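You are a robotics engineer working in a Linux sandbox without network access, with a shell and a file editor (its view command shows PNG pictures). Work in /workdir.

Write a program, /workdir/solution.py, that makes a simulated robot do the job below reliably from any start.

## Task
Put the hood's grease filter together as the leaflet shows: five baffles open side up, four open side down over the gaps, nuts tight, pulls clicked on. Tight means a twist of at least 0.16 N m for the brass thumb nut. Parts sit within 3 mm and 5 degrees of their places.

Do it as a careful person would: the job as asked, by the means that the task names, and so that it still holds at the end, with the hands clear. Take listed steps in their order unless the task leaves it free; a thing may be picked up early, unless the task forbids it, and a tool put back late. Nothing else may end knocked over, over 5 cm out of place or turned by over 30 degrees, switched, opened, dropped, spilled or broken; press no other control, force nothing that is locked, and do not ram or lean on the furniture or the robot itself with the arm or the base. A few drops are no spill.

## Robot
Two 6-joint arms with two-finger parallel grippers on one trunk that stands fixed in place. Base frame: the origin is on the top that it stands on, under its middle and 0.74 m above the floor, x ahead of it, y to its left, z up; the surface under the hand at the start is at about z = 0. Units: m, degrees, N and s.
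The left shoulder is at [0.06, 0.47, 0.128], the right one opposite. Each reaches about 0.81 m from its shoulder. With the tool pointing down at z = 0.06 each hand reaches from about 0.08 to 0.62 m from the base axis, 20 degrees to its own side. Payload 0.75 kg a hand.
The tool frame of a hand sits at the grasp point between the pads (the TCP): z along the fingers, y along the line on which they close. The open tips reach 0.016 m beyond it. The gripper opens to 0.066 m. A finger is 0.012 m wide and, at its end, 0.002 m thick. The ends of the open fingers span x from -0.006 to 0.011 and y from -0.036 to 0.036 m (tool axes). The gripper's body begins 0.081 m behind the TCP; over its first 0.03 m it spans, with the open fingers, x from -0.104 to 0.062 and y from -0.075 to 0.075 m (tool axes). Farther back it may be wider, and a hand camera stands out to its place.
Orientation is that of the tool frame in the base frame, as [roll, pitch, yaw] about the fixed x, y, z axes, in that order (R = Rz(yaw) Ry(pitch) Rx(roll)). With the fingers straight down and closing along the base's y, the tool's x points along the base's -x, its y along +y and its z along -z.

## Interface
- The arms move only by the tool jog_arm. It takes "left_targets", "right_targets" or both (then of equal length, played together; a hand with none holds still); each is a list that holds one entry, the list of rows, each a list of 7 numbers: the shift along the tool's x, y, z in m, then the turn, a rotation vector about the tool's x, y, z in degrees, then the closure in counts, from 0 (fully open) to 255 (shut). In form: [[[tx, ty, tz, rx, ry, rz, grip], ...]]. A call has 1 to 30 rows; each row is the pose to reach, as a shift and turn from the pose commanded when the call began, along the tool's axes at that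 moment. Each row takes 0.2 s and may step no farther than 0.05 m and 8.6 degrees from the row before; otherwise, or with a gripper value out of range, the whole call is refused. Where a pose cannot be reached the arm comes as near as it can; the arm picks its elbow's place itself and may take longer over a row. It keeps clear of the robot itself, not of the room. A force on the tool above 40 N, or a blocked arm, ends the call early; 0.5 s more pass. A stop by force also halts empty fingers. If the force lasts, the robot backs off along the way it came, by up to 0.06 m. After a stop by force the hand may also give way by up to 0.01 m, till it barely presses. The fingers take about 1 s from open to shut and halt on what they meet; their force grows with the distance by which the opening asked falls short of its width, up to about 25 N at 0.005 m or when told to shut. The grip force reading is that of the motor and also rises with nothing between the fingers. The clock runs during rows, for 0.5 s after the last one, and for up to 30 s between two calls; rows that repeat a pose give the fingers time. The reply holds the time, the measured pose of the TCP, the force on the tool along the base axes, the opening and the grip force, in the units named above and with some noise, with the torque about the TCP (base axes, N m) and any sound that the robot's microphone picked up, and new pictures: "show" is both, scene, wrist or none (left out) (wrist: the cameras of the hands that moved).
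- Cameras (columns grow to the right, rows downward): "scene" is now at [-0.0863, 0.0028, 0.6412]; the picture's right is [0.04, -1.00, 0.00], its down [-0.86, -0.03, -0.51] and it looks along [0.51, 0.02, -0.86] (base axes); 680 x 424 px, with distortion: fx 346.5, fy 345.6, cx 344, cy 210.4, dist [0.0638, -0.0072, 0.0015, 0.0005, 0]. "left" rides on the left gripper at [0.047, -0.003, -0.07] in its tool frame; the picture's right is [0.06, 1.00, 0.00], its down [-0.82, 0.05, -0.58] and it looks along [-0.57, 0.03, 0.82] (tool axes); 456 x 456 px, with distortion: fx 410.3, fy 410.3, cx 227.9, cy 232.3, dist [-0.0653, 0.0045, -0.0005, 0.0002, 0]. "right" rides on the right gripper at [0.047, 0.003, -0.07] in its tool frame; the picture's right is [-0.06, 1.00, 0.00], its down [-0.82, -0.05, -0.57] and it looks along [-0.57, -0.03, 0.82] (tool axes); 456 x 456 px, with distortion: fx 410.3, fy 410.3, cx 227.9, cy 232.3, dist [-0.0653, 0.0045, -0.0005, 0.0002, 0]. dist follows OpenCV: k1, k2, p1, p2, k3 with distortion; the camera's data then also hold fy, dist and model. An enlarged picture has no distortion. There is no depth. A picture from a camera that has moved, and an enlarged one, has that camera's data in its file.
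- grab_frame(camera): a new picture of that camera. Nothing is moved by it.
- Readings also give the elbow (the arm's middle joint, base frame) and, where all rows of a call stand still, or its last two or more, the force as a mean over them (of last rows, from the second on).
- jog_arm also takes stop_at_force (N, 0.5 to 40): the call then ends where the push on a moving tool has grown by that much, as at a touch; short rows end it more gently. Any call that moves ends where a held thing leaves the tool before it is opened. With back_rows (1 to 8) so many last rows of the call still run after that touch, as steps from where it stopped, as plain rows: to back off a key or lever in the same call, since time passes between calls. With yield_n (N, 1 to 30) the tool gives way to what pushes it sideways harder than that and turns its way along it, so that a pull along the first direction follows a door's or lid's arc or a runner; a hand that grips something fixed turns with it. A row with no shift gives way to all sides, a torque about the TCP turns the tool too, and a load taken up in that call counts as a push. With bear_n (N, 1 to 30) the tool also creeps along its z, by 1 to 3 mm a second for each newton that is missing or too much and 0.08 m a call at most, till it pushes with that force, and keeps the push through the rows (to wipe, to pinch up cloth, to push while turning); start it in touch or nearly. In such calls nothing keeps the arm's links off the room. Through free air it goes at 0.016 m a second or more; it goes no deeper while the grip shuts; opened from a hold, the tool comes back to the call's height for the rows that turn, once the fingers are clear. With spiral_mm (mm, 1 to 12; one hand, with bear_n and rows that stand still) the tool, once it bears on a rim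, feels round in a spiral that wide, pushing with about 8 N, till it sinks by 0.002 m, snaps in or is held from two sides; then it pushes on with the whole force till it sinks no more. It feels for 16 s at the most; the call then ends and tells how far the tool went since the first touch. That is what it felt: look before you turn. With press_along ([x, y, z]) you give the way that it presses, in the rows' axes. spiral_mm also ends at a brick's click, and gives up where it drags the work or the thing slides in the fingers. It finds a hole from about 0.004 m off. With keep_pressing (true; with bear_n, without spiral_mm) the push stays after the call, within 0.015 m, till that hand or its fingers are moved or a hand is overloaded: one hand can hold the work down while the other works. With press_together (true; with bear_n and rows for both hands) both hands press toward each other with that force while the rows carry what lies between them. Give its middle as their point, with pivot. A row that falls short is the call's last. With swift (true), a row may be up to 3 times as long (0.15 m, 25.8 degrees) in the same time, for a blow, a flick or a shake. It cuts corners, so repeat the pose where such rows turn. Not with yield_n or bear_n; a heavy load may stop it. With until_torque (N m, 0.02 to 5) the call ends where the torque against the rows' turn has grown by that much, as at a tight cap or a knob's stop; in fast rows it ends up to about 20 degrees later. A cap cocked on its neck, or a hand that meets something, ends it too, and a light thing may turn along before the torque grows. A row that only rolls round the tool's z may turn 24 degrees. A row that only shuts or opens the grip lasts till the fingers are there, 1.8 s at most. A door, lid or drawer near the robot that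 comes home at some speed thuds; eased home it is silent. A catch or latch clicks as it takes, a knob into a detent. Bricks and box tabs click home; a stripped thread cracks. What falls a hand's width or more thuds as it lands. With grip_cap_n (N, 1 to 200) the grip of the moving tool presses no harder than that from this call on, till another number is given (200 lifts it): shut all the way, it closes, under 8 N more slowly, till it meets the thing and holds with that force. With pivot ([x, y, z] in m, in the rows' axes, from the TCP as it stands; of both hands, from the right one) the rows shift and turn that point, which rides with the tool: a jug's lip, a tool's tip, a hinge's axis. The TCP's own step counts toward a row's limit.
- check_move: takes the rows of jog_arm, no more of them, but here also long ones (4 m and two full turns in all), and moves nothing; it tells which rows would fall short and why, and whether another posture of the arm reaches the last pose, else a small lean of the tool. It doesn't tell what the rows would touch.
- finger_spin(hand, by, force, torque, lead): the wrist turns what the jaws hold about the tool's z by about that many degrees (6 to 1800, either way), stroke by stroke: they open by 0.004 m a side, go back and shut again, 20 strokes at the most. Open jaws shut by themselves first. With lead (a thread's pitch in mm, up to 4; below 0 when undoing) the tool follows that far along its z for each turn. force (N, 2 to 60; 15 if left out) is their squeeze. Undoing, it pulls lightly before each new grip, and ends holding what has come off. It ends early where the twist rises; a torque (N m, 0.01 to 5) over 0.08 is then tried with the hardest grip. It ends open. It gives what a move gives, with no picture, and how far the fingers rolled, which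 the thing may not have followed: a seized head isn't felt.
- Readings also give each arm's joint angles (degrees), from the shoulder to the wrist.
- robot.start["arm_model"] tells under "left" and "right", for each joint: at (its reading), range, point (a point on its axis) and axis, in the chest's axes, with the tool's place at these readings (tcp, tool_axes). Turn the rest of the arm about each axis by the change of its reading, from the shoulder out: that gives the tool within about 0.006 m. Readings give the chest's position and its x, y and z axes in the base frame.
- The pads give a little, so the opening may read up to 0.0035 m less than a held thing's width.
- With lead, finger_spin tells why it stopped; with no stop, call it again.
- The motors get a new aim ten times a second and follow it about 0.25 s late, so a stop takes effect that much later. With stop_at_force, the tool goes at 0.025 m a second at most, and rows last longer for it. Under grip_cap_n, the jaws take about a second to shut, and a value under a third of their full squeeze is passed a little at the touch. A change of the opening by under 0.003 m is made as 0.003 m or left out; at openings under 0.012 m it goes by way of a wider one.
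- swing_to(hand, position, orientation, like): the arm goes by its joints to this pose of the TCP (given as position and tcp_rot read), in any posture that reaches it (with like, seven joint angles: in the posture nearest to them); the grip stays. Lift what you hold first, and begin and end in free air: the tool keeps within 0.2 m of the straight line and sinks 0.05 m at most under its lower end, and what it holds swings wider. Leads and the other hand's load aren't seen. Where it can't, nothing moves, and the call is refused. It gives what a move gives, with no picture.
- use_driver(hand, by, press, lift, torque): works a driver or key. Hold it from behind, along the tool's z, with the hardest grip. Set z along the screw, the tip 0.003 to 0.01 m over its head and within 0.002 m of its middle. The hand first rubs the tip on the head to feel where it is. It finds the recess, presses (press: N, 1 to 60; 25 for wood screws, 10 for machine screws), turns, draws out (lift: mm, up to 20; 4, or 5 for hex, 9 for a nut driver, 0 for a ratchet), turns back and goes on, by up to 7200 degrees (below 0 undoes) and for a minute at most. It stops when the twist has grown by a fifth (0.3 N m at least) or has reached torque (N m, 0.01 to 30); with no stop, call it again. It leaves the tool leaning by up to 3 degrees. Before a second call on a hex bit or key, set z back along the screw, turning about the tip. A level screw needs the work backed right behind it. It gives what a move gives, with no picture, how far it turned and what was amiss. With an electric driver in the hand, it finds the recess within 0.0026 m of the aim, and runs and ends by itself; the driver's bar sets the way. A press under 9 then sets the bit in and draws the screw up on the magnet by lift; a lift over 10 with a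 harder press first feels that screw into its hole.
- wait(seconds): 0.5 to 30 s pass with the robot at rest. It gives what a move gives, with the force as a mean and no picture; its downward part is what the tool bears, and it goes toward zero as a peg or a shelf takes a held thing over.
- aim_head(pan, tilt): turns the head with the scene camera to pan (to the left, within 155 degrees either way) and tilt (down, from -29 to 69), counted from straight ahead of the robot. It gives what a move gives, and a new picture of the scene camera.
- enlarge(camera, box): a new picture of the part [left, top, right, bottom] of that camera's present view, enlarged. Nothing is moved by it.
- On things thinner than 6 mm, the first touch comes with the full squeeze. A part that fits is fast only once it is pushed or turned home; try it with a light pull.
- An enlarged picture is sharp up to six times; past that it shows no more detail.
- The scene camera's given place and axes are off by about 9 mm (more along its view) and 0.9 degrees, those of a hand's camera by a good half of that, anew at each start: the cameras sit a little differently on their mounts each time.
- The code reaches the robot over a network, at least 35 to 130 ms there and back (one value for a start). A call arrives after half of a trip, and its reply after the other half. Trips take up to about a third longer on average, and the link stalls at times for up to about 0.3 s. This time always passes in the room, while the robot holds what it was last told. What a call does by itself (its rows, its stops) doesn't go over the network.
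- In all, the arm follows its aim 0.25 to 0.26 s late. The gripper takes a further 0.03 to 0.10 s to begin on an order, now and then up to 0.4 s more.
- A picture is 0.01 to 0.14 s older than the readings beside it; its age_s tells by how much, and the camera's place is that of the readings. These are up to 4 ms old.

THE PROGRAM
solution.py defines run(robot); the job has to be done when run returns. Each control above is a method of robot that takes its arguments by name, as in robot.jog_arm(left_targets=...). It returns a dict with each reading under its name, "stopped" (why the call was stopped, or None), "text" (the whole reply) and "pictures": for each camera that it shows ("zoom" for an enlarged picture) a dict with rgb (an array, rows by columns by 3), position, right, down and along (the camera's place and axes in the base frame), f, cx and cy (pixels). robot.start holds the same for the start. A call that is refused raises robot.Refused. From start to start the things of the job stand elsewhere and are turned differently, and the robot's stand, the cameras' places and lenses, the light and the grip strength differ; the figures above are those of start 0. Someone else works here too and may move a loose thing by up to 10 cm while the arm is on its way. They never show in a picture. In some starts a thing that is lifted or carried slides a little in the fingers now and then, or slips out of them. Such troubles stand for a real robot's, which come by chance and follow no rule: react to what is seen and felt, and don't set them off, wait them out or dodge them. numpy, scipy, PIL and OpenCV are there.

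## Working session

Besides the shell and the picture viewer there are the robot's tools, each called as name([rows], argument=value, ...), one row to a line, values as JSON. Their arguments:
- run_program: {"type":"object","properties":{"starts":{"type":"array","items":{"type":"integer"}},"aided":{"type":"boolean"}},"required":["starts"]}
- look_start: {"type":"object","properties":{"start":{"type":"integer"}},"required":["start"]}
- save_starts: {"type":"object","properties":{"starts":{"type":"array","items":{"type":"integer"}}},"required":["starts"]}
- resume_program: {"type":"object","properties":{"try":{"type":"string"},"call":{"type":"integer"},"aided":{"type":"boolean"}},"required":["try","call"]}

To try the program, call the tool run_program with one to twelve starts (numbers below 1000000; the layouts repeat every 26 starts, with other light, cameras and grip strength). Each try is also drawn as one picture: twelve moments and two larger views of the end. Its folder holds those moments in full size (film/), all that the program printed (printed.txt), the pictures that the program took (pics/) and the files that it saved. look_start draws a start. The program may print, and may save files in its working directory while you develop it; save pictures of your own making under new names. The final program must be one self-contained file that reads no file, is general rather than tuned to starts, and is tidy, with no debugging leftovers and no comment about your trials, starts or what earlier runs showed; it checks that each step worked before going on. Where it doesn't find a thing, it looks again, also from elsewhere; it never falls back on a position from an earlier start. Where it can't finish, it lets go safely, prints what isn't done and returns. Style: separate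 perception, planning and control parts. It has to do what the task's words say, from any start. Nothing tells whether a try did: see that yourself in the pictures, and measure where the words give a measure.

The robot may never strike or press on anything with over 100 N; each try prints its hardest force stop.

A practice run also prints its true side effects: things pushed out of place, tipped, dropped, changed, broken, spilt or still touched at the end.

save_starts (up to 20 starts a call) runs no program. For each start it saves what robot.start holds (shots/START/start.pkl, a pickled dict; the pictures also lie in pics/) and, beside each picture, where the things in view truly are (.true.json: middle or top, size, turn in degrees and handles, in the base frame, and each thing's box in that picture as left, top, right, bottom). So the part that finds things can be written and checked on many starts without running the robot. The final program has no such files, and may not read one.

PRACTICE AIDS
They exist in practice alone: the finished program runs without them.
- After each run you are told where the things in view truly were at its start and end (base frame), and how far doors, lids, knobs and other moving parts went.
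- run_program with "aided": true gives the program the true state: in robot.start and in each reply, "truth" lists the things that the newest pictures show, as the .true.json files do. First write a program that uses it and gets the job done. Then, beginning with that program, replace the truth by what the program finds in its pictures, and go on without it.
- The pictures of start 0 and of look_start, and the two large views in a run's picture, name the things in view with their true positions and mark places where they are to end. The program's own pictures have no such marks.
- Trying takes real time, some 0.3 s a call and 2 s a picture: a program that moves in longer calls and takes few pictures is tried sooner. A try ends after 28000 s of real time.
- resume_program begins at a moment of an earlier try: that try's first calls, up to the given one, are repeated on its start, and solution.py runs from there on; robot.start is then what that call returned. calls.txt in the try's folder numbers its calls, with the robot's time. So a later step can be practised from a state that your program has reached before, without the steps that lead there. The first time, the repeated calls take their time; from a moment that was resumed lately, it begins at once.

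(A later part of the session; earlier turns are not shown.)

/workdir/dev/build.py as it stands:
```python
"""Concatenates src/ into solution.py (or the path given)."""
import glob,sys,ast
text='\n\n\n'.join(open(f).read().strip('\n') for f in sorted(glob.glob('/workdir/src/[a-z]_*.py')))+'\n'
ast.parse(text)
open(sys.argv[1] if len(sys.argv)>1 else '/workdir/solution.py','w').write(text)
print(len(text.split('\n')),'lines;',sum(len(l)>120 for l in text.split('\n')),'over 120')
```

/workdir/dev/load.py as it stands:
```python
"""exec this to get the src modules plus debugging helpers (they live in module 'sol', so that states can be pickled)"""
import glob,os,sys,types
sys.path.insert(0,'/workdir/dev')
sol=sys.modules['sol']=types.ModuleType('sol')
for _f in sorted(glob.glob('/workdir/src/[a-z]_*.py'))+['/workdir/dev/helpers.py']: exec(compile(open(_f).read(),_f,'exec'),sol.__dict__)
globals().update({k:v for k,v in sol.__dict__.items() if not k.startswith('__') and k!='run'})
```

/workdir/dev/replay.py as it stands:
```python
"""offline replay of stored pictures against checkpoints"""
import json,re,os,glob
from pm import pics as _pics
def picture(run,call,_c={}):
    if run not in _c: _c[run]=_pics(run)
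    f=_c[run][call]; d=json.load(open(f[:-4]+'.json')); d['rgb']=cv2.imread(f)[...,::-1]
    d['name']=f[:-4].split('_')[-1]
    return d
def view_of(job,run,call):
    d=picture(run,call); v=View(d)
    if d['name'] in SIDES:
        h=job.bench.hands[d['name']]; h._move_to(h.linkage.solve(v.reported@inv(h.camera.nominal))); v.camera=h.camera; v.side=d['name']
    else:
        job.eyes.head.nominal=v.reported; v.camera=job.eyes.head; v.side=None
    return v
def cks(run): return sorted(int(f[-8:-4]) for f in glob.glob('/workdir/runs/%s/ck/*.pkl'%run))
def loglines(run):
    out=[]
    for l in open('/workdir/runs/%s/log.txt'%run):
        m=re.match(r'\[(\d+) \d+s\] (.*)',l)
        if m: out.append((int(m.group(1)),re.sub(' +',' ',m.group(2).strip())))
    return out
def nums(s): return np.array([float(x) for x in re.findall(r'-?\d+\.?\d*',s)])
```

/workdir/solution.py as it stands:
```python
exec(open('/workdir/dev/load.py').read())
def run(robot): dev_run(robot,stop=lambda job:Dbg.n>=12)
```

```bash
cd /workdir; cat src/g_planner.py
```

```text
# ======================================================================================
# Planning
# ======================================================================================

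OTHER = dict(zip(SIDES, SIDES[::-1]))
HOPELESS = 1000.0
WIDE_PLAY, NARROW_PLAY = 14 * MM, 8 * MM


class Setback(Exception):
    """A step didn't work out. The job goes on from what is seen afterwards."""


class Shortfall(Setback):
    """The robot didn't let an arm go all the way."""


Manner = collections.namedtuple("Manner", "slant lift play cost")
Pick = collections.namedtuple("Pick", "seat thing side tool place play")

PLACING = [Manner(0, 0, NARROW_PLAY, 0)]
PICKING = [Manner(slant * DEG, 0, WIDE_PLAY, (slant / 10) ** 2) for slant in (0, -7, 7, -14, 14)]
CRAMPED = [Manner(wide.slant, lift * MM, NARROW_PLAY, wide.cost + 5 + lift) for wide in PICKING for lift in (0, 3)]


class Holds:
    """For one arm and a part at one pose, the cheapest way to hold it with each of some grips.

    `cost` is per grip. `tool` is the tool's pose for it, `place` the one of the part's equivalent poses that goes
    with it, and `play` tells how much wider than the part the fingers open. A part that is picked up may be taken
    at a slant, since it turns as the fingers shut, and where room is short with less play or higher up.
    """

    def __init__(self, hand, kind, place, grips, relief, manners=PLACING, most_tilt=40 * DEG):
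        places = place @ kind.symmetries
        changes = np.array([about(PINCH, turn(X, manner.slant)) @ shift(z=-manner.lift) for manner in manners])
        _, _, plays, extras = np.array(manners).T
        tools = places[:, None] @ grips[:, None, None] @ changes
        tilt = np.arccos(np.clip(-tools[..., 2, 2], -1, 1))
        cost = np.where(tilt <= most_tilt, (tilt / (24 * DEG)) ** 2 + extras, HOPELESS)
        cost[cost < HOPELESS] += self._strain(hand, tools[cost < HOPELESS])
        for play in set(plays):
            chosen = (cost < HOPELESS) & (plays == play)
            cost[chosen] += hindrance(relief, tools[chosen], kind.width + play)
        rows = np.arange(len(grips))
        spin, manner = np.unravel_index(cost.reshape(len(grips), -1).argmin(axis=1), cost.shape[1:])
        self.tool, self.place, self.play = tools[rows, spin, manner], places[spin], plays[manner]
        self.cost = cost[rows, spin, manner] + (kind.mass * 9.81 * grips[:, 0, 3] / 0.04) ** 2

    @staticmethod
    def _strain(hand, tools):
        """The cost of joints near their ends at these poses, above them and on the way in."""
        leeway = np.minimum(hand.leeway(tools), hand.leeway(shift(z=0.03) @ tools))
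        leeway[:, 2] += 3 * DEG * (leeway[:, 2] > 0)
        leeway = np.minimum(leeway.min(axis=1), np.delete(hand.leeway(tools @ shift(z=-0.06)), 2, axis=1).min(axis=1))
        joints = hand.joints_for(tools)
        stretch = 0.5 * ((40 * DEG - joints[:, 2]) / (24 * DEG)).clip(0) ** 2
        cost = 0.6 * (1 - leeway / (6 * DEG)).clip(0) + 0.03 * np.abs(joints[:, 5]) + stretch
        for k in np.flatnonzero((joints[:, 2] > 122 * DEG) & (leeway > 0)):
            cost[k] += crowding(hand.linkage, joints[k])
        return np.where(leeway > 0, cost, HOPELESS)


def crowding(linkage, joints):
    """The cost of a folded arm with the hand near its own base, which the robot doesn't let it come close to."""
    points = carry(linkage.tool(joints), HAND_CORNERS) - linkage.shoulder
    room = (np.hypot(points[:, 0], points[:, 1]) + (points[:, 2] - 0.05).clip(0)).min()
    return 0.3 * max(0.0, 120 - room / MM) + 0.5 * max(0.0, joints[2] / DEG - 143)


def hindrance(relief, tools, opening):
    """The cost of coming close to other things with the hand at each of these poses."""
    probes = hand_probes(round(opening / MM))
    points = carry(tools, probes) - np.outer(probes[:, 2] < -45 * MM, Z * 8 * MM)
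    tight, roomy = relief.headroom(points), relief.headroom(points, roomy=True)
    return np.where(tight > -2.5 * MM, 0.5 * (0.5 - tight / MM).clip(0) + 1.0 * (roomy < -2.5 * MM), HOPELESS)


def can_share(kind, grips, others):
    """Whether two hands can hold a part together, for each grip, each other grip and each of the part's symmetries.

    They come from opposite sides, with the fingers apart or crossed.
    """
    first, second = grips[:, None, None], (kind.symmetries @ others[:, None])[None]
    facing, along = ((first[..., :3, k] * second[..., :3, k]).sum(axis=-1) for k in (2, 1))
    apart = np.linalg.norm(carry(first, [PINCH]) - carry(second, [PINCH]), axis=-1)[..., 0]
    return (facing < -0.45) & ((apart > 28 * MM) | (np.abs(along) < 0.15))


class Ways:
    """The costs of getting a part of one kind to a seat: directly, from hand to hand, or set down in between."""

    HANDOVER, RELAY = 4.0, 3.0

    def __init__(self, bench, kind, grips):
        self.bench, self.kind, self.grips, self.relief = bench, kind, grips, bench.relief()
        self.sharing = np.where(can_share(kind, grips, grips).any(axis=2), self.HANDOVER, HOPELESS)
        if kind.is_round:
            self.sharing += 2 + 3 * (1 + np.outer(grips[:, 2, 2], grips[:, 2, 2]))
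        self.spots = [(self.holds(place, self.relief), self.holds(place, self.relief, manners=PICKING))
                      for place in self._free_places()]

    def holds(self, place, relief, **options):
        return {side: Holds(hand, self.kind, place, self.grips, relief, **options)
                for side, hand in self.bench.hands.items()}

    def _free_places(self):
        """Poses on level, empty spots: some between the arms, and some before each of them."""
        kind, chosen = self.kind, []
        half = np.abs(kind.shape.corners[:, :2]).max(axis=0) + np.array([12, 26 if kind is EDGEWISE else 12]) * MM
        footprint = box(np.linspace(-1, 1, math.ceil(half[0] / (4 * MM))), np.linspace(-1, 1, 7), (0,)) * [*half, 0]
        yaws = [0] if kind.is_round else [0, math.pi / 2]
        places = np.array([flat(x, y, 0, yaw) for x in np.arange(0.11, 0.46, 0.012)
                           for y in np.arange(-0.42, 0.42, 0.012) for yaw in yaws])
        heights = self.relief.under(carry(places, footprint))
        places[:, 2, 3] = heights.max(axis=1)
        free = (np.ptp(heights, axis=1) < MM) & (places[:, 2, 3] < 11 * MM)
        free &= (np.abs(carry(inv(self.bench.frame.pose()), places[:, :3, 3])[:, :2]) > 0.14).any(axis=1)
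        places = places[free]
        for anchor in [(0.22, 0.0)] * (6 if kind.is_round else 2) + [(0.3, 0.27), (0.3, -0.27)]:
            if len(places):
                chosen.append(places[np.linalg.norm(places[:, :2, 3] - anchor, axis=1).argmin()])
                places = places[np.linalg.norm(places[:, :2, 3] - chosen[-1][:2, 3], axis=1) > 0.03]
        return [kind.resting(lay, *place[:3, 3], heading(place)) for place in chosen for lay in kind.lays]

    def _unseen(self, hand):
        """The cost of grips with which the hand's camera sees neither end of the part."""
        ends = carry(np.linalg.inv(self.grips @ hand.camera.nominal), self.kind.ends)
        return 2.0 * ~(np.abs(ends[..., 1]) < 0.5 * ends[..., 2]).any(axis=1)

    def cheapest(self, seat):
        """For each side and grip, what it costs to go on to a seat, or for a baffle on its side to be put down."""
        if self.kind is EDGEWISE:
            return [np.min([puts[side].cost for puts, _ in self.spots], axis=0, initial=HOPELESS) for side in SIDES]
        options, _ = self.to(seat)
        return [options[side].min(axis=0) for side in SIDES]

    def to(self, seat):
        """For each side and grip, what it costs to go on directly, by the other hand, and by way of each spot."""
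        at_seat = self.holds(self.bench.frame.pose() @ seat.above(0), self.relief, most_tilt=32 * DEG)
        direct = {side: 1.5 * at_seat[side].cost + self._unseen(hand) for side, hand in self.bench.hands.items()}
        best = direct
        for _ in range(3):
            onward = [self.RELAY + min((picks[side].cost + best[side]).min() for side in SIDES)
                      for _, picks in self.spots]
            options = {side: np.array([direct[side], (self.sharing + best[OTHER[side]]).min(axis=1),
                                       *(puts[side].cost + rest for (puts, _), rest in zip(self.spots, onward))])
                       for side in SIDES}
            best = {side: options[side].min(axis=0) for side in SIDES}
        return options, at_seat


class Planner:
    """Chooses which part goes where, by which hand and way."""

    EASY_REACH = 0.56

    def __init__(self, bench):
        self.bench, self.hands = bench, bench.hands
        self.random = np.random.default_rng(0)
        self.meeting_poses = np.array([pose(self.random.uniform((0.18, -0.1, 0.16), (0.36, 0.1, 0.28)), rotation)
                                       for rotation in Rotation.random(8000, random_state=0).as_matrix()])

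    def _whim(self, thing, count):
        """Random costs that grow with a thing's setbacks, so that what failed isn't simply repeated."""
        return self.random.random(count) * thing.setbacks

    def _on_frame(self, thing):
        points = carry(inv(self.bench.frame.pose()) @ thing.pose(), thing.shape.corners)
        return bool((np.abs(points[:, :2]) < 0.125).all(axis=1).any())

    def next_pick(self, kind, seats, later_seats):
        """The seat to fill next, the part of this kind for it and how to pick that up; or None if there is no way.

        The parts are shared out over the seats of later steps too. One that lies loose on the frame goes first.
        """
        things, wanted = self.bench.loose(kind), seats + [seat for seat in later_seats if seat.kind is kind]
        if not things:
            return None
        ways = Ways(self.bench, kind, kind.grips)
        onward = np.array([ways.cheapest(seat) for seat in wanted])
        picks = [ways.holds(thing.pose(), self.bench.relief([thing]), manners=PICKING + CRAMPED) for thing in things]
        taking = np.array([[holds[side].cost + self._whim(thing, len(kind.grips)) + thing.setbacks for side in SIDES]
                           for thing, holds in zip(things, picks)])
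        total = (taking[:, None] + onward[None]).reshape(len(things), len(wanted), -1)
        cheapest = total.min(axis=2).clip(max=HOPELESS)
        rank = cheapest + 100
        rank[linear_sum_assignment(cheapest + 100 * (np.arange(len(wanted)) >= len(seats)))] -= 100
        rank[list(map(self._on_frame, things))] -= 200
        i, j = np.unravel_index(rank[:, :len(seats)].argmin(), (len(things), len(seats)))
        if cheapest[i, j] >= HOPELESS:
            return None
        side, grip = divmod(int(total[i, j].argmin()), len(kind.grips))
        holds = picks[i][SIDES[side]]
        return Pick(wanted[j], things[i], SIDES[side], holds.tool[grip], holds.place[grip], holds.play[grip])

    def next_move(self, side, thing, seat):
        """What to do with a held part: ("seat", its pose there), ("pass", meeting) or ("set down", its pose)."""
        kind, grip = thing.kind, inv(thing.local())
        ways = Ways(self.bench, kind, np.array([*kind.grips, grip]))
        options, at_seat = ways.to(seat)
        costs = options[side][:, -1]
        costs[2:] = np.minimum(costs[2:], [HOPELESS / 2 + puts[side].cost[-1] for puts, _ in ways.spots])
        for choice in np.argsort(costs):
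            if costs[choice] >= HOPELESS:
                break
            if choice == 0:
                return "seat", at_seat[side].place[-1]
            if choice > 1:
                return "set down", ways.spots[choice - 2][0][side].place[-1]
            taking = (ways.sharing[-1] + options[OTHER[side]].min(axis=0))[:-1]
            grips = [kind.grips[k] for k in np.argsort(taking)[:12] if taking[k] < HOPELESS]
            meeting = self._meeting(side, thing, grips)
            if meeting:
                return "pass", meeting
        raise Setback(f"there is no way on with the {kind.name} in the {side} hand")

    def spot(self, side, thing):
        """The pose at which a held part is most easily set down."""
        ways = Ways(self.bench, thing.kind, inv(thing.local())[None])
        holds = min((puts[side] for puts, _ in ways.spots), key=lambda holds: holds.cost[0], default=None)
        if holds is None or holds.cost[0] >= HOPELESS:
            raise Setback(f"there is no place to set the {thing.kind.name} down")
        return holds.place[0]

    def _meeting(self, side, thing, grips):
        """For passing a part on: the giver's tool pose, a symmetry of the part and the taker's grip; or None."""
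        kind, held, relief = thing.kind, inv(thing.local()), self.bench.relief()
        giver, taker = self.hands[side], self.hands[OTHER[side]]
        probes = hand_probes(round((kind.width + WIDE_PLAY) / MM))
        for grip in grips:
            found = []
            for spin in kind.symmetries[can_share(kind, held[None], grip[None])[0, 0]]:
                between_hands = inv(held) @ spin @ grip
                points = carry(between_hands, probes)
                finger_room = fingers(round(kind.width / MM)).distance(points).min()
                if finger_room < 2.5 * MM or GRIPPER.distance(points).min() < 12.5 * MM:
                    continue
                giving, taking = self.meeting_poses, self.meeting_poses @ between_hands
                leeway = np.min([hand.leeway(tools @ shift(z=-back)).min(axis=1) for back in (0, 0.08)
                                 for hand, tools in ((giver, giving), (taker, taking))], axis=0)
                effort = sum(np.abs(hand.joints_for(tools)[:, [3, 5]]).sum(axis=1)
                             for hand, tools in ((giver, giving), (taker, taking)))
                cost = 3 * (1 - leeway / (20 * DEG)).clip(0) + 0.25 * effort + 8 * giving[:, 2, 3]
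                for k in np.argsort(np.where(leeway > 4 * DEG, cost, np.inf))[:min(40, (leeway > 4 * DEG).sum())]:
                    points = np.vstack([carry(giving[k], probes), carry(taking[k], probes),
                                        carry(giving[k] @ thing.local(), kind.shape.corners)])
                    if relief.headroom(points, roomy=True) > 0.04:
                        found.append((cost[k], giving[k], spin, grip))
                        break
            if found:
                return min(found, key=lambda option: option[0])[1:]
        return None

    def _longest_reach(self, frame_pose):
        """How far from a shoulder the farthest stud is, for the arms that can turn to it."""
        above_studs = box((-121, 121), (-100, 100), (60,)) * MM
        tools = frame_pose @ np.array([pose(stud, rot(Y * math.pi)) for stud in above_studs])
        return np.min([np.linalg.norm((tools[:, :3, 3] - hand.linkage.shoulder)[:, :2], axis=1)
                       + (hand.leeway(tools)[:, 0] < 2.5 * DEG) for hand in self.hands.values()], axis=0).max()

    def frame_pull(self):
        """How to draw the frame closer, so that all studs are in easy reach: side, grip and shift; or None."""
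        start, relief = self.bench.frame.pose(), self.bench.relief([self.bench.frame])
        footprint = box(np.linspace(-0.136, 0.136, 70), np.linspace(-0.144, 0.144, 70), (0,))
        at_start = {side: Holds(hand, FRAMES, start, FRAMES.grips, relief).cost for side, hand in self.hands.items()}
        best, plan = max(self._longest_reach(start), self.EASY_REACH), None
        for (k, grip), way in itertools.product(enumerate(FRAMES.grips), np.arange(40, 9, -5) * MM):
            direction = unit(start[:3, :3] @ carry(grip, [PINCH])[0] * [1, 1, 0])
            end = pose(direction * way) @ start
            if relief.under(carry(pose(direction * 12 * MM) @ end, footprint)).max() > 0:
                continue
            for side, hand in self.hands.items():
                effort = at_start[side][k] + Holds(hand, FRAMES, end, grip[None], relief).cost[0]
                cost = max(self._longest_reach(end), self.EASY_REACH) + 0.1 * way + MM * effort
                if cost < best:
                    best, plan = cost, (side, grip, direction * way)
        return plan

    def upright_hand(self, point, opening, without):
        """The side that comes down on a point most nearly upright, and the range of roll that is free there."""
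        relief, options = self.bench.relief(without), []
        for side, hand in self.hands.items():
            joints = hand.joints_for(hand.upright(point))
            rolls = np.arange(-168, 169, 6) * DEG
            tools = np.array([hand.links(np.r_[joints[:5], roll])[2] for roll in rolls])
            free = (hindrance(relief, tools, opening) < HOPELESS) & (hand.linkage.leeway(joints)[:5].min() > 0)
            if free.any():
                index = np.flatnonzero(free)
                run = rolls[max(np.split(index, np.flatnonzero(np.diff(index) > 1) + 1), key=len)]
                merit = -tools[0, 2, 2] + 1e-4 * len(run) + 0.01 * min(joints[2], 1.0)
                options.append((merit, side, (run[0], run[-1])))
        if not options:
            raise Setback("neither hand can come down on the place")
        return max(options)[1:]

    def viewpoint(self, side, point, distance, yaws, lean):
        """A tool pose at which the hand's camera looks at a point, or at the nearest place that it can."""
        hand = self.hands[side]
        tools = np.array([turn(Z, yaw) @ turn(Y, math.pi + lean) for yaw in yaws])
        cameras = tools @ hand.camera.nominal
        ideal = point - distance * cameras[:, :3, 2] - cameras[:, :3, 3]
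        home = np.array([0.27, 0.6 * hand.linkage.shoulder[1], ideal[0, 2]])
        tools = np.array([pose(at + share * (home - at), tool)
                          for share in np.linspace(0, 1, 30) for at, tool in zip(ideal, tools)])
        clear = self.bench.relief().headroom(carry(tools, hand_probes(66)), roomy=True) > 0.04
        return tools[np.argmax(clear & (hand.leeway(tools).min(axis=1) > 3 * DEG))]

    def path(self, side, start, goal):
        """Joint angles that lead from start to goal clear of the things, the leaflet and the other arm."""
        hand, other = self.hands[side], self.hands[OTHER[side]]
        relief, probes = self.bench.relief(), hand_probes(round(hand.opening / MM))[::2]
        solids = other.solids(other.joints)
        if held := self.bench.held(side):
            probes = np.vstack([probes, carry(held.local(), held.shape.skin(15 * MM))])
        if held := self.bench.held(other.side):
            solids.append((held.shape, held.pose()))

        def room(joints):
            points = carry(hand.links(joints)[2], probes)
            from_solids = (shape.distance(carry(inv(at), points)).min() for shape, at in solids)
            return min(relief.headroom(points, roomy=True), *from_solids)

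        def stretch(a, b):
            count = 2 + int(np.abs((b - a) * [1, 1, 1, 0.5, 0.5, 0.35]).max() / (1.5 * DEG))
            return list(np.linspace(a, b, count)[1:])

        needed = min(25 * MM, room(start) - 2 * MM, room(goal) - 2 * MM)
        for attempt in range(400):
            scatter = min(attempt, 100) * 0.008 * np.array([0.6, 0.5, 0.7, 1, 1, 2])
            via = (start + goal) / 2 + self.random.normal(size=6) * scatter
            via = via.clip(hand.linkage.lowest, hand.linkage.highest) if attempt else via
            path = stretch(start, via) + stretch(via, goal)
            if all(room(path[k]) >= needed for k in self.random.permutation(len(path))):
                return path
        raise Setback(f"there is no free way for the {side} arm")
```

```bash
cd /workdir; cat src/h_arm.py
```

```text
# ======================================================================================
# Control: one arm
# ======================================================================================

class Link:
    """Passes calls to the robot and their readings to the hands, and counts the snaps that are heard."""

    def __init__(self, robot, hands):
        self.robot, self.hands, self.reply = robot, hands, robot.start
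        self.snaps = 0

    def call(self, name, **arguments):
        try:
            reply = getattr(self.robot, name)(**arguments)
        except self.robot.Refused as refusal:
            raise Setback(f"{name} was refused: {refusal}") from refusal
        self.snaps += any(line.startswith("heard") and ("snap" in line or "click" in line)
                          for line in reply["text"].splitlines())
        if "left_position" in reply:
            self.reply = reply
            for hand in self.hands.values():
                hand.read(reply)
        return reply


class Arm:
    """Moves one arm. Its joints are soft and rub, so each command allows for the sag and friction expected.

    `goal` holds the joint angles at which it is meant to be, and `aim` the pose last commanded for them.
    """

    ROW_SHIFT, ROW_TURN, ROW_ROLL = 0.042, 7.4 * DEG, 23 * DEG
    OUT_OF_REACH = "out of reach"

    def __init__(self, link, hand):
        self.link, self.hand, self.side = link, hand, hand.side
        self.closure, self.load = 0, 0.0
        self.bias = np.zeros(6)
        self.lose_track()

    def softness(self, joints):
        """How far each joint rests beyond its command, and by how much friction can hold it to either side."""
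        torques = self.hand.linkage.weight_torques(joints, self.load)
        sag = np.radians([0, 0.133, 0.16, 0.6, 0.6, 0] * torques) + self.bias
        return sag, np.radians([0.13, 0.15 + 0.07 * abs(torques[1]), 0.4, 0.17, 0.25, 0.15])

    def lose_track(self):
        """Guesses the commanded pose from the readings, after a call that went its own way."""
        self.goal = self.hand.joints
        self.aim = self.hand.linkage.tool(self.goal - self.softness(self.goal)[0])
        self.tracked = False

    def regain_track(self):
        """Sets the commanded pose outright. The tool has to be in free air."""
        angles = Rotation.from_matrix(self.aim[:3, :3]).as_euler("xyz", degrees=True)
        reply = self.link.call("swing_to", hand=self.side, position=self.aim[:3, 3].tolist(),
                               orientation=angles.tolist(), like=self.link.reply[self.side + "_joint angles"])
        if reply["stopped"]:
            self.lose_track()
            raise Setback(f"the {self.side} arm stopped: {reply['stopped']}")
        self.tracked = True

    def _jog(self, steps, **options):
        rows = [[*map(float, step[:3]), *(float(angle) / DEG for angle in step[3:]), self.closure] for step in steps]
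        reply = self.link.call("jog_arm", **{self.side + "_targets": [rows]}, **options)
        return reply["stopped"] or (self.OUT_OF_REACH if self.OUT_OF_REACH in reply["text"] else None)

    def _play(self, commands):
        """Sends joint commands as rows."""
        rows = waypoints([self.aim, *map(self.hand.linkage.tool, commands)], 48 * MM, 8.3 * DEG)
        for first in range(0, len(rows), 21):
            poses = rows[first:first + 21]
            stopped = self._jog([offset(inv(self.aim) @ p) for p in poses])
            if stopped:
                self.lose_track()
                trouble = Shortfall if stopped == self.OUT_OF_REACH else Setback
                raise trouble(f"the {self.side} arm stopped: {stopped}")
            self.aim = poses[-1]

    def follow(self, path, pace=1.0):
        """Runs along a list of joint angles, with a gentle start and stop."""
        path = np.vstack([self.goal, *path])
        steps = [gap(a, b) for a, b in itertools.pairwise(map(self.hand.linkage.tool, path))]
        rows = np.cumsum([0] + [1e-6 + max(norm(s[:3]) / self.ROW_SHIFT, norm(s[3:]) / self.ROW_TURN) for s in steps])
        count = math.ceil(rows[-1] / pace) + 2
        speeds = np.minimum(np.minimum(np.arange(count) + 1, count - np.arange(count)), 3)
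        marks = np.cumsum(np.r_[0, speeds]) / speeds.sum() * rows[-1]
        points = np.column_stack([np.interp(marks, rows, angles) for angles in path.T])
        commands = []
        for before, joints in itertools.pairwise(points):
            sag, friction = self.softness(joints)
            commands.append(joints - sag + friction * np.tanh((joints - before) / (0.03 * DEG)))
        self.goal = path[-1]
        self._play(commands)

    def intended(self):
        """The true pose at which the tool is meant to be."""
        return self.hand.links(self.goal)[2]

    def slide(self, *targets, pace=0.5):
        """Moves the tool along straight lines through true poses."""
        poses = waypoints([self.intended(), *targets], 10 * MM, 3 * DEG)
        self.follow([self.hand.joints_for(self.hand.leaned(tool)) for tool in poses], pace)

    def learn_sag(self):
        """Takes in by how much the joints missed their goal. The tool has to be in free air."""
        self.bias += 0.6 * np.clip(self.hand.joints - self.goal, -0.8 * DEG, 0.8 * DEG)
        self.goal = self.hand.joints

    def settle(self, target):
        """Slides to a pose in free air, and corrects until the readings agree with it."""
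        for _ in range(4):
            self.slide(target, pace=0.25)
            miss = gap(target, self.hand.pose())
            self.learn_sag()
            if abs(miss[2]) < 2 * MM and norm(miss[:2]) < 2.5 * MM:
                break

    def roll(self, angle, pace=1.0, **options):
        """Rolls the tool about its own axis. Returns whether it was stopped on the way."""
        count, before = min(math.ceil(abs(angle) / self.ROW_ROLL / pace), 30), self.hand.joints
        stopped = self._jog([np.r_[0, 0, 0, 0, 0, share] for share in np.linspace(0, angle, count + 1)[1:]], **options)
        if stopped:
            self.aim, self.tracked = self.hand.linkage.tool(np.r_[before[:5], self.hand.joints[5]]), False
            self.goal = np.r_[self.goal[:5], self.hand.joints[5]]
        else:
            self.aim = self.aim @ turn(Z, angle)
            self.goal = self.goal + [0, 0, 0, 0, 0, angle]
        return bool(stopped)

    def twist(self):
        """The torque that resists a forward roll, in N m, with the wrist's own friction."""
        return -float(self.hand.reading[:3, 2] @ self.link.reply[self.side + "_ft_torque"])

    def push(self):
        """The force with which the tool bears down, in N, with the joints' friction."""
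        return self.link.reply[self.side + "_force"][2]

    def ask_opening(self, width):
        """Sets the opening that the next rows ask for."""
        self.closure = int(np.clip(round(255 * (1 - width / FULL_OPENING)), 0, 255))

    def open_to(self, width):
        self.ask_opening(width)
        if self._jog([np.zeros(6)]):
            self.lose_track()
```

```bash
cd /workdir; cat /tmp/sl.py; cat /tmp/show.sh; cat dev/stats.py; grep -h -i "STOPPED" runs/03[3-5]_*/log.txt | sed 's/^\[[^]]*\] //' | sed 's/[0-9.]\+/N/g' | sort | uniq -c | sort -rn | head -20
```

```text
import glob,re
for f in sorted(glob.glob('/workdir/runs/0[23]*_*/log.txt')):
    L=open(f).read().split('\n'); pick=None; n=0
    for i,l in enumerate(L):
        if ' PICK ' in l: pick=l; moves=[]; n+=1
        if ' MOVE ' in l and pick: moves.append(l.split()[3])
        if 'SETBACK' in l and ('held thing left' in l or 'has left the' in l) and pick:
            nxt=next((x for x in L[i+1:] if ' PICK ' in x),'')
            t=lambda s:float(re.search(r' (\d+)s\]',s).group(1))
            print(f.split('/')[-2],'pick#',n,re.search(r'PICK (\D+)',pick).group(1)[:14],re.search(r'\((.*?)\)',pick).group(1),moves,'dt',t(l)-t(pick),'| next',nxt and re.search(r'\((.*?)\)',nxt).group(1))
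awk -F'[][ ]' -v a=$2 -v b=$3 '$2>=a && $2<=b' /workdir/runs/$1/log.txt | grep -v " dq \| frame [01]\.\|CK real" | cut -c1-${4:-200} | sed 's/  */ /g; s/frame err \[[^]]*\] foot.top err \[[^]]*\] //'
import re,glob,sys,numpy as np
np.set_printoptions(suppress=True,precision=1,linewidth=150)
def nums(s): return np.array([float(x) for x in re.findall(r'-?\d+\.?\d*',s)])
rows={}
for f in sorted(glob.glob('/workdir/runs/%s_*/log.txt'%sys.argv[1])):
    side=None; seat=False; n=0; per={}
    for l in open(f):
        if 'MOVE' in l: seat='MOVE seat' in l; side=l.split('MOVE seat ')[1].split()[0] if seat else None; n=0
        if 'PICK' in l or 'open l' in l or 'open r' in l: seat=False
        if seat and 'TRUTH' in l:
            v=nums(l.split('TRUTH')[1]); kind=l.split('TRUTH ')[1].split()[0]
            err,rel,tilt=v[:3],v[8:11],v[-1]
            if kind=='baffle': kind='upper' if tilt>90 else 'lower'
            if rel[2]<70:
                rows.setdefault((kind,side),[]).append(err); per.setdefault(kind,[]).append(err)
    print(f.split('/')[-2],' '.join('%s %s'%(k,np.mean(v,0)) for k,v in per.items()))
for k,v in sorted(rows.items()): print(k,len(v),'mean',np.mean(v,0),'sd',np.std(v,0),'max',np.abs(v).max(0))
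     70 TEXT jog_arm ['stopped in row N (right hand): the torque grew by the amount asked; the commanded pose is now the measured one']
     70 STOPPED jog_arm stopped in row N (right hand): the torque grew by the amount asked; the commanded pose is now the measured one
     51 TEXT jog_arm ['stopped in row N (left hand): the torque grew by the amount asked; the commanded pose is now the measured one']
     51 STOPPED jog_arm stopped in row N (left hand): the torque grew by the amount asked; the commanded pose is now the measured one
     11 TEXT jog_arm ['stopped in row N (right hand): the held thing left the tool; the commanded pose is now the measured one']
     11 STOPPED jog_arm stopped in row N (right hand): the held thing left the tool; the commanded pose is now the measured one
      9 TEXT jog_arm ['stopped in row N (left hand): the held thing left the tool; the commanded pose is now the measured one']
      9 STOPPED jog_arm stopped in row N (left hand): the held thing left the tool; the commanded pose is now the measured one
      9 SETBACK the left arm stopped: stopped in row N (left hand): the held thing left the tool; the commanded pose is now the measured one
      8 SETBACK the right arm stopped: stopped in row N (right hand): the held thing left the tool; the commanded pose is now the measured one
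      2 SETBACK the right arm stopped: out of reach
      1 TEXT jog_arm ['stopped in row N (right hand): the force on the tool passed its limit at N N (the readings are from after the stop); the commanded pose is now the measured one']
      1 TEXT jog_arm ['stopped in row N (left hand): the force on the tool passed its limit at N N (the readings are from after the stop); the commanded pose is now the measured one']
      1 STOPPED jog_arm stopped in row N (right hand): the force on the tool passed its limit at N N (the readings are from after the stop); the commanded pose is now the measured one
      1 STOPPED jog_arm stopped in row N (left hand): the force on the tool passed its limit at N N (the readings are from after the stop); the commanded pose is now the measured one
      1 SETBACK the right arm stopped: stopped in row N (right hand): the force on the tool passed its limit at N N (the readings are from after the stop); the commanded pose is now the measured one
      1 SETBACK the left arm stopped: stopped in row N (left hand): the force on the tool passed its limit at N N (the readings are from after the stop); the commanded pose is now the measured one
```

```bash
cd /workdir; cat src/c_fit.py
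```

```text
# ======================================================================================
# Perception: fitting shapes to pictures
# ======================================================================================

def edge_field(log_picture):
    """Edge strength between 0 and 1 at each pixel, as a vector at twice the angle of the edge's normal."""
    smooth = cv2.GaussianBlur(log_picture, (0, 0), 0.9)
    gx, gy = (cv2.Sobel(smooth, cv2.CV_32F, dx, 1 - dx, scale=0.125) for dx in (1, 0))
    xx, yy, xy = (cv2.GaussianBlur((a * b).mean(axis=2), (0, 0), 0.9) for a, b in ((gx, gx), (gy, gy), (gx, gy)))
    floor = 4 * float(np.median(xx + yy)) + 0.012 ** 2
    return np.dstack([xx - yy, 2 * xy]) / (xx + yy + floor)[..., None]


class View:
    """One picture with its lens and the camera pose that the robot reports for it."""

    def __init__(self, picture):
        self.rgb = np.ascontiguousarray(picture["rgb"])
        self.size = np.array(self.rgb.shape[1::-1])
        self.focal = np.array([picture["f"], picture.get("fy", picture["f"])], float)
        self.centre = np.array([picture["cx"], picture["cy"]], float) - 0.5
        self.lens = np.array(picture.get("dist", np.zeros(5)), float)
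        axes = np.c_[picture["right"], picture["down"], picture["along"]]
        self.reported = pose(picture["position"], Rotation.from_matrix(axes).as_matrix())
        self.log = np.log(self.rgb.astype(np.float32) + 20.0)
        self._maps = {}

    def project(self, points):
        """Pixels of points given in the camera's axes."""
        xy = points[:, :2] / np.maximum(points[:, 2:], 1e-3)
        if self.lens.any():
            k1, k2, p1, p2, _ = self.lens
            x, y = np.clip(xy, -2.0, 2.0).T
            r2 = x * x + y * y
            radial = 1 + k1 * r2 + k2 * r2 * r2
            xy = np.c_[x * radial + 2 * p1 * x * y + p2 * (r2 + 2 * x * x),
                       y * radial + 2 * p2 * x * y + p1 * (r2 + 2 * y * y)]
        return xy * self.focal + self.centre

    def contains(self, pixels, border=3):
        return ((pixels >= border) & (pixels <= self.size - 1 - border)).all(axis=1)

    def edge_map(self, blur):
        if 0 not in self._maps:
            self._maps[0] = edge_field(self.log)
        if blur not in self._maps:
            self._maps[blur] = cv2.GaussianBlur(self._maps[0], (0, 0), blur)
        return self._maps[blur]

    def edge_profiles(self, pixels, normals, reach):
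        """Strength of steps and thin lines across each pixel, at half-pixel offsets along its normal."""
        across = np.arange(-reach - 3, reach + 3.1, 0.5)
        along = np.array([-2.0, -1.0, 0.0, 1.0, 2.0])
        grid = (pixels[:, None, None] + across[None, None, :, None] * normals[:, None, None]
                + along[None, :, None, None] * (normals[:, ::-1] * [-1, 1])[:, None, None])
        grid = grid.reshape(len(pixels), -1, 2).astype(np.float32)
        values = cv2.remap(self.log, grid, None, cv2.INTER_LINEAR, borderMode=cv2.BORDER_REPLICATE)
        values = values.reshape(len(pixels), len(along), -1, 3).mean(axis=1)
        s = np.arange(-3, 3.1, 0.5) / 0.9
        odd, even = s * np.exp(-s * s / 2), (1 - s * s) * np.exp(-s * s / 2)
        even -= even.mean()
        windows = np.lib.stride_tricks.sliding_window_view(values, len(s), axis=1)
        energy = (windows @ odd) ** 2 + 0.8 * (windows @ even) ** 2
        return across[6:-6], np.sqrt(energy.mean(axis=2)) / odd.clip(0).sum()


class Fit:
    """Lays the edges of a shape on a picture.

    `place` gives the shape's pose in the camera's axes from six unknowns of zero mean and unit deviation, and
    `blockers` gives from them the (shape, pose, margin) of whatever may hide it. `support` is the share of the
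    edges that were found, `extent` tells how much of the shape was in sight, and `merit` weighs both for
    comparing fits. `pinned` is the support of the edges that run across the shape's length, if enough of them show.
    Given a pose to `start` from, it only refines that; given unknowns to search `around`, it stays near those.
    """

    MOST_POINTS, BY_CHANCE, CELL = 500, 0.38, 24

    def __init__(self, view, shape, place, blockers, start=None, around=None):
        self.view, self.shape, self.place, self.blockers = view, shape, place, blockers
        self.unknowns, self.information = np.zeros(6) if around is None else around, np.zeros((6, 6))
        self.support = self.extent = self.pinned = 0.0
        if start is not None:
            back = inv(place(self.unknowns))
            slopes = np.array([offset(back @ place(step)) for step in np.eye(6)])
            self.unknowns = np.linalg.lstsq(slopes.T, offset(back @ start), rcond=None)[0]
        elif self._choose():
            self._search(np.inf if around is None else self.CELL / 2)
        if self._choose():
            for reach in (5, 4, 3, 2, 2, 2):
                self._refine(reach)
            across = self.weight * (np.abs(shape.tangents[self.chosen, 0]) < 0.7)
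            self.pinned = self.found @ across / across.sum() if across.sum() > 5 else 0.0
        self.merit = (self.support - self.BY_CHANCE) * self.extent - 0.7 * float(self.unknowns @ self.unknowns)
        self.fitted = place(self.unknowns)

    def _in_picture(self, in_camera):
        """The edge points that face the camera and lie in its picture, their pixels and their directions there."""
        shape, view = self.shape, self.view
        index = shape.facing(inv(in_camera)[:3, 3])
        points = carry(in_camera, shape.points[index])
        pixels = view.project(points)
        ahead = view.project(points + MM * shape.tangents[index] @ in_camera[:3, :3].T) - pixels
        good = view.contains(pixels) & (points[:, 2] > 0.02)
        good &= np.linalg.norm(ahead, axis=1) > 0.3 * MM * view.focal[0] / np.maximum(points[:, 2], 0.02)
        return index[good], pixels[good], np.arctan2(ahead[good, 1], ahead[good, 0])

    def _unhidden(self, in_camera, index):
        """Which of these edge points are hidden neither by the shape itself nor by anything else."""
        points = self.shape.points[index]
        shown = ~self.shape.hides(inv(in_camera)[:3, 3], points)
        for other, placed, margin in self.in_the_way:
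            to_other = inv(placed)
            shown[shown] = ~other.hides(to_other[:3, 3], carry(to_other @ in_camera, points[shown]), margin)
        return shown

    def _choose(self):
        """Picks the edge points that should be visible, and tells whether there are enough."""
        in_camera, self.in_the_way = self.place(self.unknowns), self.blockers(self.unknowns)
        index, pixels, angles = self._in_picture(in_camera)
        cells = np.c_[pixels // 5, angles % math.pi // 0.8, self.shape.edge[index]]
        index = index[np.unique(cells, axis=0, return_index=True)[1]]
        index = np.random.default_rng(0).permutation(index)[:3 * self.MOST_POINTS]
        self.chosen = index[self._unhidden(in_camera, index)][:self.MOST_POINTS]
        edges = self.shape.edge[self.chosen]
        self.weight = np.bincount(edges, minlength=1)[edges] ** -0.4
        self.extent = float(self.weight.sum())
        return len(self.chosen) >= 6

    def best_slide(self):
        """The fitted pose, slid along the shape's length to where it matches the picture best."""
        weights, scores = np.bincount(self.shape.edge)[self.shape.edge] ** -0.4, []
        for coarse in np.arange(-64, 65, 8) * MM:
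            in_camera = self.fitted @ shift(coarse)
            index, _, angles = self._in_picture(in_camera)
            shown = self._unhidden(in_camera, index)
            index, angles = index[shown], angles[shown]
            for fine in np.arange(-4, 4, 0.5) * MM if len(index) else ():
                pixels = self.view.project(carry(in_camera @ shift(fine), self.shape.points[index]))
                field = cv2.remap(self.view.edge_map(1.0), pixels[None].astype(np.float32), None, cv2.INTER_LINEAR)[0]
                strength = -field[:, 0] * np.cos(2 * angles) - field[:, 1] * np.sin(2 * angles)
                score = weights[index] @ ((strength - 0.3) * self.view.contains(pixels))
                scores.append((score - abs(coarse + fine) / (30 * MM), coarse + fine))
        return self.fitted @ shift(max(scores, default=(0, 0))[1])

    def widen(self):
        """Searches anew, cell by cell of the picture as far as the doubt reaches, and keeps the best result."""
        if len(self.chosen) >= 6:
            gains, modes = self._gains(self._linearise()[2])
            cells = [step * np.arange(-(3 // step), 3 // step + 1) for step in self.CELL / gains[-2:]]
            others = [Fit(self.view, self.shape, self.place, self.blockers, around=modes[:, -2:] @ cell)
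                      for cell in itertools.product(*cells) if norm(cell) < 3]
            vars(self).update(vars(max([self, *others], key=lambda fit: fit.merit)))

    def pixels(self, unknowns, ahead=0.0):
        points = self.shape.points[self.chosen] + ahead * self.shape.tangents[self.chosen]
        return self.view.project(carry(self.place(unknowns), points))

    def _linearise(self):
        """Pixels of the chosen points, their edge normals, and how the pixels move with the unknowns."""
        pixels = self.pixels(self.unknowns)
        along = self.pixels(self.unknowns, 0.1 * MM) - pixels
        normals = along[:, ::-1] * [-1, 1] / (np.linalg.norm(along, axis=1, keepdims=True) + 1e-12)
        slopes = np.stack([self.pixels(self.unknowns + step) - pixels for step in np.eye(6) * 0.01], axis=2) / 0.01
        return pixels, normals, slopes

    @staticmethod
    def _gains(slopes):
        """By how many pixels the shape moves with each independent change of the unknowns, and those changes."""
        slopes = slopes.reshape(-1, 6)
        gains, modes = np.linalg.eigh(2 * slopes.T @ slopes / len(slopes))
        return np.sqrt(gains.clip(1e-9)), modes

    def _search(self, reach, tries=1200):
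        """Coarse to fine random search for the place where most edge points meet edges of their direction."""
        random = np.random.default_rng(1)
        pixels, normals, slopes = self._linearise()
        nx, ny = normals.T
        direction = (np.c_[nx * nx - ny * ny, 2 * nx * ny] * self.weight[:, None] / self.extent).astype(np.float32)
        gains, modes = self._gains(slopes)
        slopes = slopes.reshape(-1, 6)

        def scores(steps, blur):
            grid = (pixels.ravel() + (steps - self.unknowns) @ slopes.T).astype(np.float32).reshape(len(steps), -1, 2)
            found = cv2.remap(self.view.edge_map(blur), grid, None, cv2.INTER_LINEAR).reshape(len(steps), -1)
            return found @ direction.ravel() * max(1.0, blur / 2) - 0.004 * (steps ** 2).sum(axis=1)

        steps = np.vstack([np.zeros(6), random.normal(size=(2 * tries, 6))]) * np.minimum(1, reach / gains)
        steps = self.unknowns + steps @ modes.T
        for blur in [b for b in (14, 9, 6, 4, 4, 2.5, 2.5) if b < 0.45 * min(gains.max(), reach)] + [1.5, 1.5, 1.0]:
            best = steps[np.argsort(-scores(steps, blur))[:tries // 20]]
            parents = best[(len(best) * random.random(tries) ** 2).astype(int)]
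            scale = np.minimum(0.6, blur / gains) * random.uniform(0.2, 1.1, (tries, 1))
            steps = np.vstack([best, parents + (random.normal(size=parents.shape) * scale) @ modes.T])
        self.unknowns = steps[np.argmax(scores(steps, 1.0))]

    def _refine(self, reach):
        """One robust least-squares step towards the nearest strong edges."""
        pixels, normals, slopes = self._linearise()
        offsets, strength = self.view.edge_profiles(pixels, normals, reach + 1)
        middle = strength[:, 1:-1]
        peak = (middle >= strength[:, :-2]) & (middle > strength[:, 2:])
        merit = peak * middle / (middle + 0.08) * np.exp(-0.5 * (offsets[1:-1] / (0.7 * reach)) ** 2)
        row, best = np.arange(len(pixels)), merit.argmax(axis=1)
        before, at, after = (strength[row, best + k] for k in range(3))
        misses = offsets[best + 1] + 0.25 * ((before - after) / (before - 2 * at + after - 1e-9)).clip(-1, 1)
        weights = self.weight * peak[row, best] * at ** 2 / (at ** 2 + 0.045 ** 2) * self.view.contains(pixels, 1)
        self.found = weights * (np.abs(misses) < 1.6) / self.weight
        self.support = float(self.found @ self.weight / self.extent)
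        rows, step = np.einsum("ni,nik->nk", normals, slopes), np.zeros(6)
        for _ in range(4):
            robust = weights / (1 + ((misses - rows @ step) / (0.45 * reach)) ** 2) / 1.3 ** 2
            self.information = rows.T @ (rows * robust[:, None])
            step = np.linalg.solve(self.information + np.eye(6), rows.T @ (robust * misses) - self.unknowns)
        self.unknowns = self.unknowns + step
```

```bash
cd /workdir; python3 /tmp/sl.py | cut -c1-200 | tail -30; grep -h -B1 "STOPPED.*held thing" runs/03[3-5]_*/log.txt | cut -c1-150 | head -60; sed -n 1,12p runs/035_start116/calls.txt | cut -c1-300
```

```text
025_start28 pick# 11 clamp bar [- 492 -256 21.2 yaw 89.9 tilt 0.0 ['seat'] dt 22.0 | next 378 -47 26.1 yaw 172.2 tilt 3.0
033_start54 pick# 7 upper baffle [ 330 336 16.2 yaw 180.0 tilt 180.0 [] dt 11.0 | next 329 -242 16.1 yaw 179.9 tilt 180.0
033_start54 pick# 19 thumb nut [ 610 -251 6.6 yaw 165.0 tilt 0.9 [] dt 10.0 | next 602 -201 6.5 yaw -135.0 tilt 0.9
033_start64 pick# 5 lower baffle [ 330 513 16.0 yaw 179.9 tilt 180.0 [] dt 15.0 | next 330 512 16.0 yaw 179.6 tilt 180.0
033_start64 pick# 14 thumb nut [  306 -511 6.5 yaw -15.0 tilt 0.4 ['seat'] dt 161.0 | next 
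033_start64 pick# 14 thumb nut [  306 -511 6.5 yaw -15.0 tilt 0.4 ['seat'] dt 178.0 | next 
033_start64 pick# 14 thumb nut [  306 -511 6.5 yaw -15.0 tilt 0.4 ['seat'] dt 191.0 | next 
033_start65 pick# 16 thumb nut [ 64 -292 6.4 yaw 30.0 tilt 0.4 ['seat'] dt 162.0 | next 398 -448 23.0 yaw 0.0 tilt 1.6
033_start65 pick# 16 thumb nut [ 64 -292 6.4 yaw 30.0 tilt 0.4 ['seat'] dt 180.0 | next 398 -448 23.0 yaw 0.0 tilt 1.6
033_start65 pick# 16 thumb nut [ 64 -292 6.4 yaw 30.0 tilt 0.4 ['seat'] dt 197.0 | next 398 -448 23.0 yaw 0.0 tilt 1.6
033_start69 pick# 17 thumb nut [- 46 -284 6.4 yaw 15.0 tilt 0.5 [] dt 18.0 | next 
034_start100 pick# 3 lower baffle [ 332 82 16.0 yaw 0.2 tilt 0.0 [] dt 12.0 | next 331 81 16.0 yaw 0.3 tilt 0.0
034_start81 pick# 15 thumb nut [ 172 -132 6.4 yaw 45.0 tilt 0.2 [] dt 25.0 | next 222 -400 15.4 yaw 45.0 tilt 0.5
034_start98 pick# 8 upper baffle [ 325 463 16.1 yaw -179.2 tilt 180.0 [] dt 12.0 | next 327 346 16.2 yaw -179.1 tilt 180.0
035_start116 pick# 4 lower baffle p 330 395 16.0 yaw -0.1 tilt 0.0 ['seat'] dt 22.0 | next 330 -298 16.1 yaw 179.9 tilt 180.0
035_start119 pick# 12 thumb nut play 587 -379 6.5 yaw 15.0 tilt 0.7 ['seat'] dt 18.0 | next 268 -347 15.5 yaw 30.0 tilt 0.1
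035_start119 pick# 13 thumb nut play 268 -347 15.5 yaw 30.0 tilt 0.1 [] dt 14.0 | next 323 -477 6.5 yaw 0.0 tilt 0.8
035_start121 pick# 11 upper baffle p 330 -242 16.2 yaw 179.9 tilt 180.0 [] dt 18.0 | next 330 -247 16.1 yaw -180.0 tilt 180.0
035_start121 pick# 15 thumb nut play 294 -422 6.4 yaw -75.0 tilt 0.5 [] dt 15.0 | next 290 -420 6.5 yaw 75.0 tilt 0.6
[269 392s]   open l 0 -> 31.4 [ 0. -1.  9.] [ 0.3  0.4 -0.8  0.   0.2 -0. ]
[270 394s] STOPPED jog_arm stopped in row 6 (left hand): the held thing left the tool; the commanded pose is now the measured one
--
[579 799s]   open r 0 -> 23.2 [8. 6. 1.] [ 1.9 -0.9  0.9  0.  -0.2 -0.2]
[580 801s] STOPPED jog_arm stopped in row 8 (right hand): the held thing left the tool; the commanded pose is now the measured one
--
[215 305s]   open l 0 -> 31.6 [0. 0. 8.] [-0.3 -0.9 -0.6  0.1 -0.1  0.1]
[216 307s] STOPPED jog_arm stopped in row 6 (left hand): the held thing left the tool; the commanded pose is now the measured one
--
[638 899s]   roll -155 twist -0.16 STOP
[646 908s] STOPPED jog_arm stopped in row 3 (right hand): the held thing left the tool; the commanded pose is now the measured one
--
[657 921s]   roll -165 twist -0.19 STOP
[660 925s] STOPPED jog_arm stopped in row 4 (right hand): the held thing left the tool; the commanded pose is now the measured one
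--
[670 936s]   roll -148 twist -0.15 STOP
[671 938s] STOPPED jog_arm stopped in row 4 (right hand): the held thing left the tool; the commanded pose is now the measured one
--
[858 1240s]   roll -162 twist -0.14 STOP
[862 1245s] STOPPED jog_arm stopped in row 3 (left hand): the held thing left the tool; the commanded pose is now the measured one
--
[875 1260s]   roll -155 twist -0.18 STOP
[877 1263s] STOPPED jog_arm stopped in row 3 (left hand): the held thing left the tool; the commanded pose is now the measured one
--
[888 1275s]   roll -156 twist -0.20 STOP
[892 1280s] STOPPED jog_arm stopped in row 1 (left hand): the held thing left the tool; the commanded pose is now the measured one
--
[714 1044s]   open r 0 -> 23.3 [ 4. -1. 15.] [-1.1 -1.5  0.2 -0.4  0.3 -0.2]
[715 1047s] STOPPED jog_arm stopped in row 7 (right hand): the held thing left the tool; the commanded pose is now the measured one
--
[613 855s]   open r 0 -> 23.1 [9. 9. 2.] [ 2.  -1.8  0.2  0.3  0.2 -0.3]
[614 859s] STOPPED jog_arm stopped in row 12 (right hand): the held thing left the tool; the commanded pose is now the measured one
--
[652 919s]   open r 0 -> 23.1 [ 6.  4. -0.] [ 1.5 -1.4 -0.1 -0.1  0.1 -0.2]
[653 923s] STOPPED jog_arm stopped in row 11 (right hand): the held thing left the tool; the commanded pose is now the measured one
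--
[114 176s]   open l 0 -> 31.2 [ 1. -3.  8.] [-0.1 -0.7  0.2 -0.   0.  -0. ]
[115 178s] STOPPED jog_arm stopped in row 6 (left hand): the held thing left the tool; the commanded pose is now the measured one
--
[638 947s]   open l 0 -> 23.1 [-2.  9.  2.] [-0.   0.8  1.  -0.1 -0.2 -0.1]
[639 950s] STOPPED jog_arm stopped in row 7 (left hand): the held thing left the tool; the commanded pose is now the measured one
--
[303 445s]   open l 0 -> 31.5 [-0. -1.  4.] [-0.4  0.  -1.1 -0.1 -0.   0.1]
[304 447s] STOPPED jog_arm stopped in row 6 (left hand): the held thing left the tool; the commanded pose is now the measured one
--
[142 210s] MOVE seat left (330 56 11.0 yaw 1.2 tilt 0.1) held [18.7  0.2 13.  -0.1  0.1  0.1] 0.9s
[143 213s] STOPPED jog_arm stopped in row 6 (left hand): the held thing left the tool; the commanded pose is now the measured one
--
[443 611s] MOVE seat right (214 -46 47.1 yaw 76.1 tilt 0.1) held [ 3.   0.  12.5 -0.  -0.6  0.1] 0.8s
[444 615s] STOPPED jog_arm stopped in row 7 (right hand): the held thing left the tool; the commanded pose is now the measured one
--
[467 639s]   open r 0 -> 23.2 [-1. -1.  4.] [-0.8 -0.2  0.  -0.   0.2 -0. ]
[468 641s] STOPPED jog_arm stopped in row 6 (right hand): the held thing left the tool; the commanded pose is now the measured one
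--
[388 516s]   open r 0 -> 31.4 [ 1.  0. 10.] [ 0.1 -0.2 -0.5 -0.2  0.   0. ]
[389 518s] STOPPED jog_arm stopped in row 6 (right hand): the held thing left the tool; the commanded pose is now the measured one
--
[485 640s]   open r 0 -> 23.8 [2. 2. 5.] [-1.  -0.2 -1.3 -0.   0.   0.2]
[486 642s] STOPPED jog_arm stopped in row 6 (right hand): the held thing left the tool; the commanded pose is now the measured one
1 0.9 s swing_to
2 6.0 s jog_arm
3 6.7 s swing_to
4 10.3 s jog_arm
5 10.3 s enlarge
6 11.6 s enlarge
7 13.2 s aim_head
8 13.2 s enlarge
9 18.0 s jog_arm
10 18.1 s grab_frame
11 20.3 s jog_arm
12 20.4 s grab_frame
```

```bash
cd /workdir; python3 dev/build.py /tmp/built.py; python3 -m pyflakes /tmp/built.py 2>&1 | head; awk 'length>120{print FILENAME": "FNR}' src/*.py; head -30 dev/mock.py | cut -c1-200; wc -l dev/mock.py
```

```text
2539 lines; 1 over 120
python3.13: No module named pyflakes
src/f_finder.py: 286
"""a crude stand-in for the robot: logic test of the fastening"""
exec(open('/workdir/dev/load.py').read()); exec(open('/workdir/dev/replay.py').read())
class Fake:
    class Refused(Exception): pass
    def __init__(s,job):
        s.job=job; s.r=dict(job.eyes.link.reply); s.aim={k:a.aim for k,a in job.skills.arms.items()}; s.nut=0.0; s.g=0; s.n=0; s.tw=0; s.pull=False
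    def reply(s,side,stopped=None,text=''):
        a=s.job.skills.arms[side]; L=a.hand.linkage; q=L.solve(s.aim[side]); ld=a.load; a.load=0; q=q+a.softness(q)[0]; a.load=ld; T=L.tool(q); s.n+=1
        z=a.hand.links(q)[2][2,3]; f=0
        if s.pull and z<0.074:
            f=(0.074-z)*1000; text='heard: snap' if f>17 else ''; print('  push %.1f'%f)
        s.r.update({side+'_position':T[:3,3].tolist(),side+'_tcp_rot':Rotation.from_matrix(T[:3,:3]).as_euler('xyz',degrees=True).tolist(),side+'_gripper_width':max(0.066*(1-s.g/255),0.0232*(not s.pul
        return dict(s.r)
    def swing_to(s,hand,position,orientation,like):
        s.aim[hand]=pose(position,Rotation.from_euler('xyz',orientation,degrees=True).as_matrix()); return s.reply(hand)
    def jog_arm(s,until_torque=None,**k):
        (key,rows),=k.items(); side=key.split('_')[0]; a0=s.aim[side]; prev=np.zeros(7); s.tw=0.03
        for r in rows[0]:
            r=np.array(r); assert norm(r[:3]-prev[:3])<0.05
            if s.g==255 and not s.pull:
                s.nut+=r[5]-prev[5]; s.tw=0.03+max(0,s.nut-6.03*360)*0.015
            s.g=r[6]; s.aim[side]=a0@nudge(np.r_[r[:3],r[3:6]*DEG]); prev=r
            if until_torque and s.tw>until_torque: s.nut=6.03*360+5; return s.reply(side,'torque')
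        return s.reply(side)
job=restore('033_start54',[c for c in cks('033_start54') if c<440][-1]); print([len(s) for s in job.open_seats()])
fake=job.eyes.link.robot=Fake(job); Fastening._look=lambda s,a:None; Skills.inspect=lambda *a:(0,0)
r0=Arm.roll
def roll(s,a,*b,**k):
    r=r0(s,a,*b,**k); print('roll %.0f -> %.0f tw %.2f z %.0f'%(a/DEG,s.goal[5]/DEG,s.twist(),s.hand.pose()[2,3]*1000),r,end='; '); return r
Arm.roll=roll
33 dev/mock.py
```

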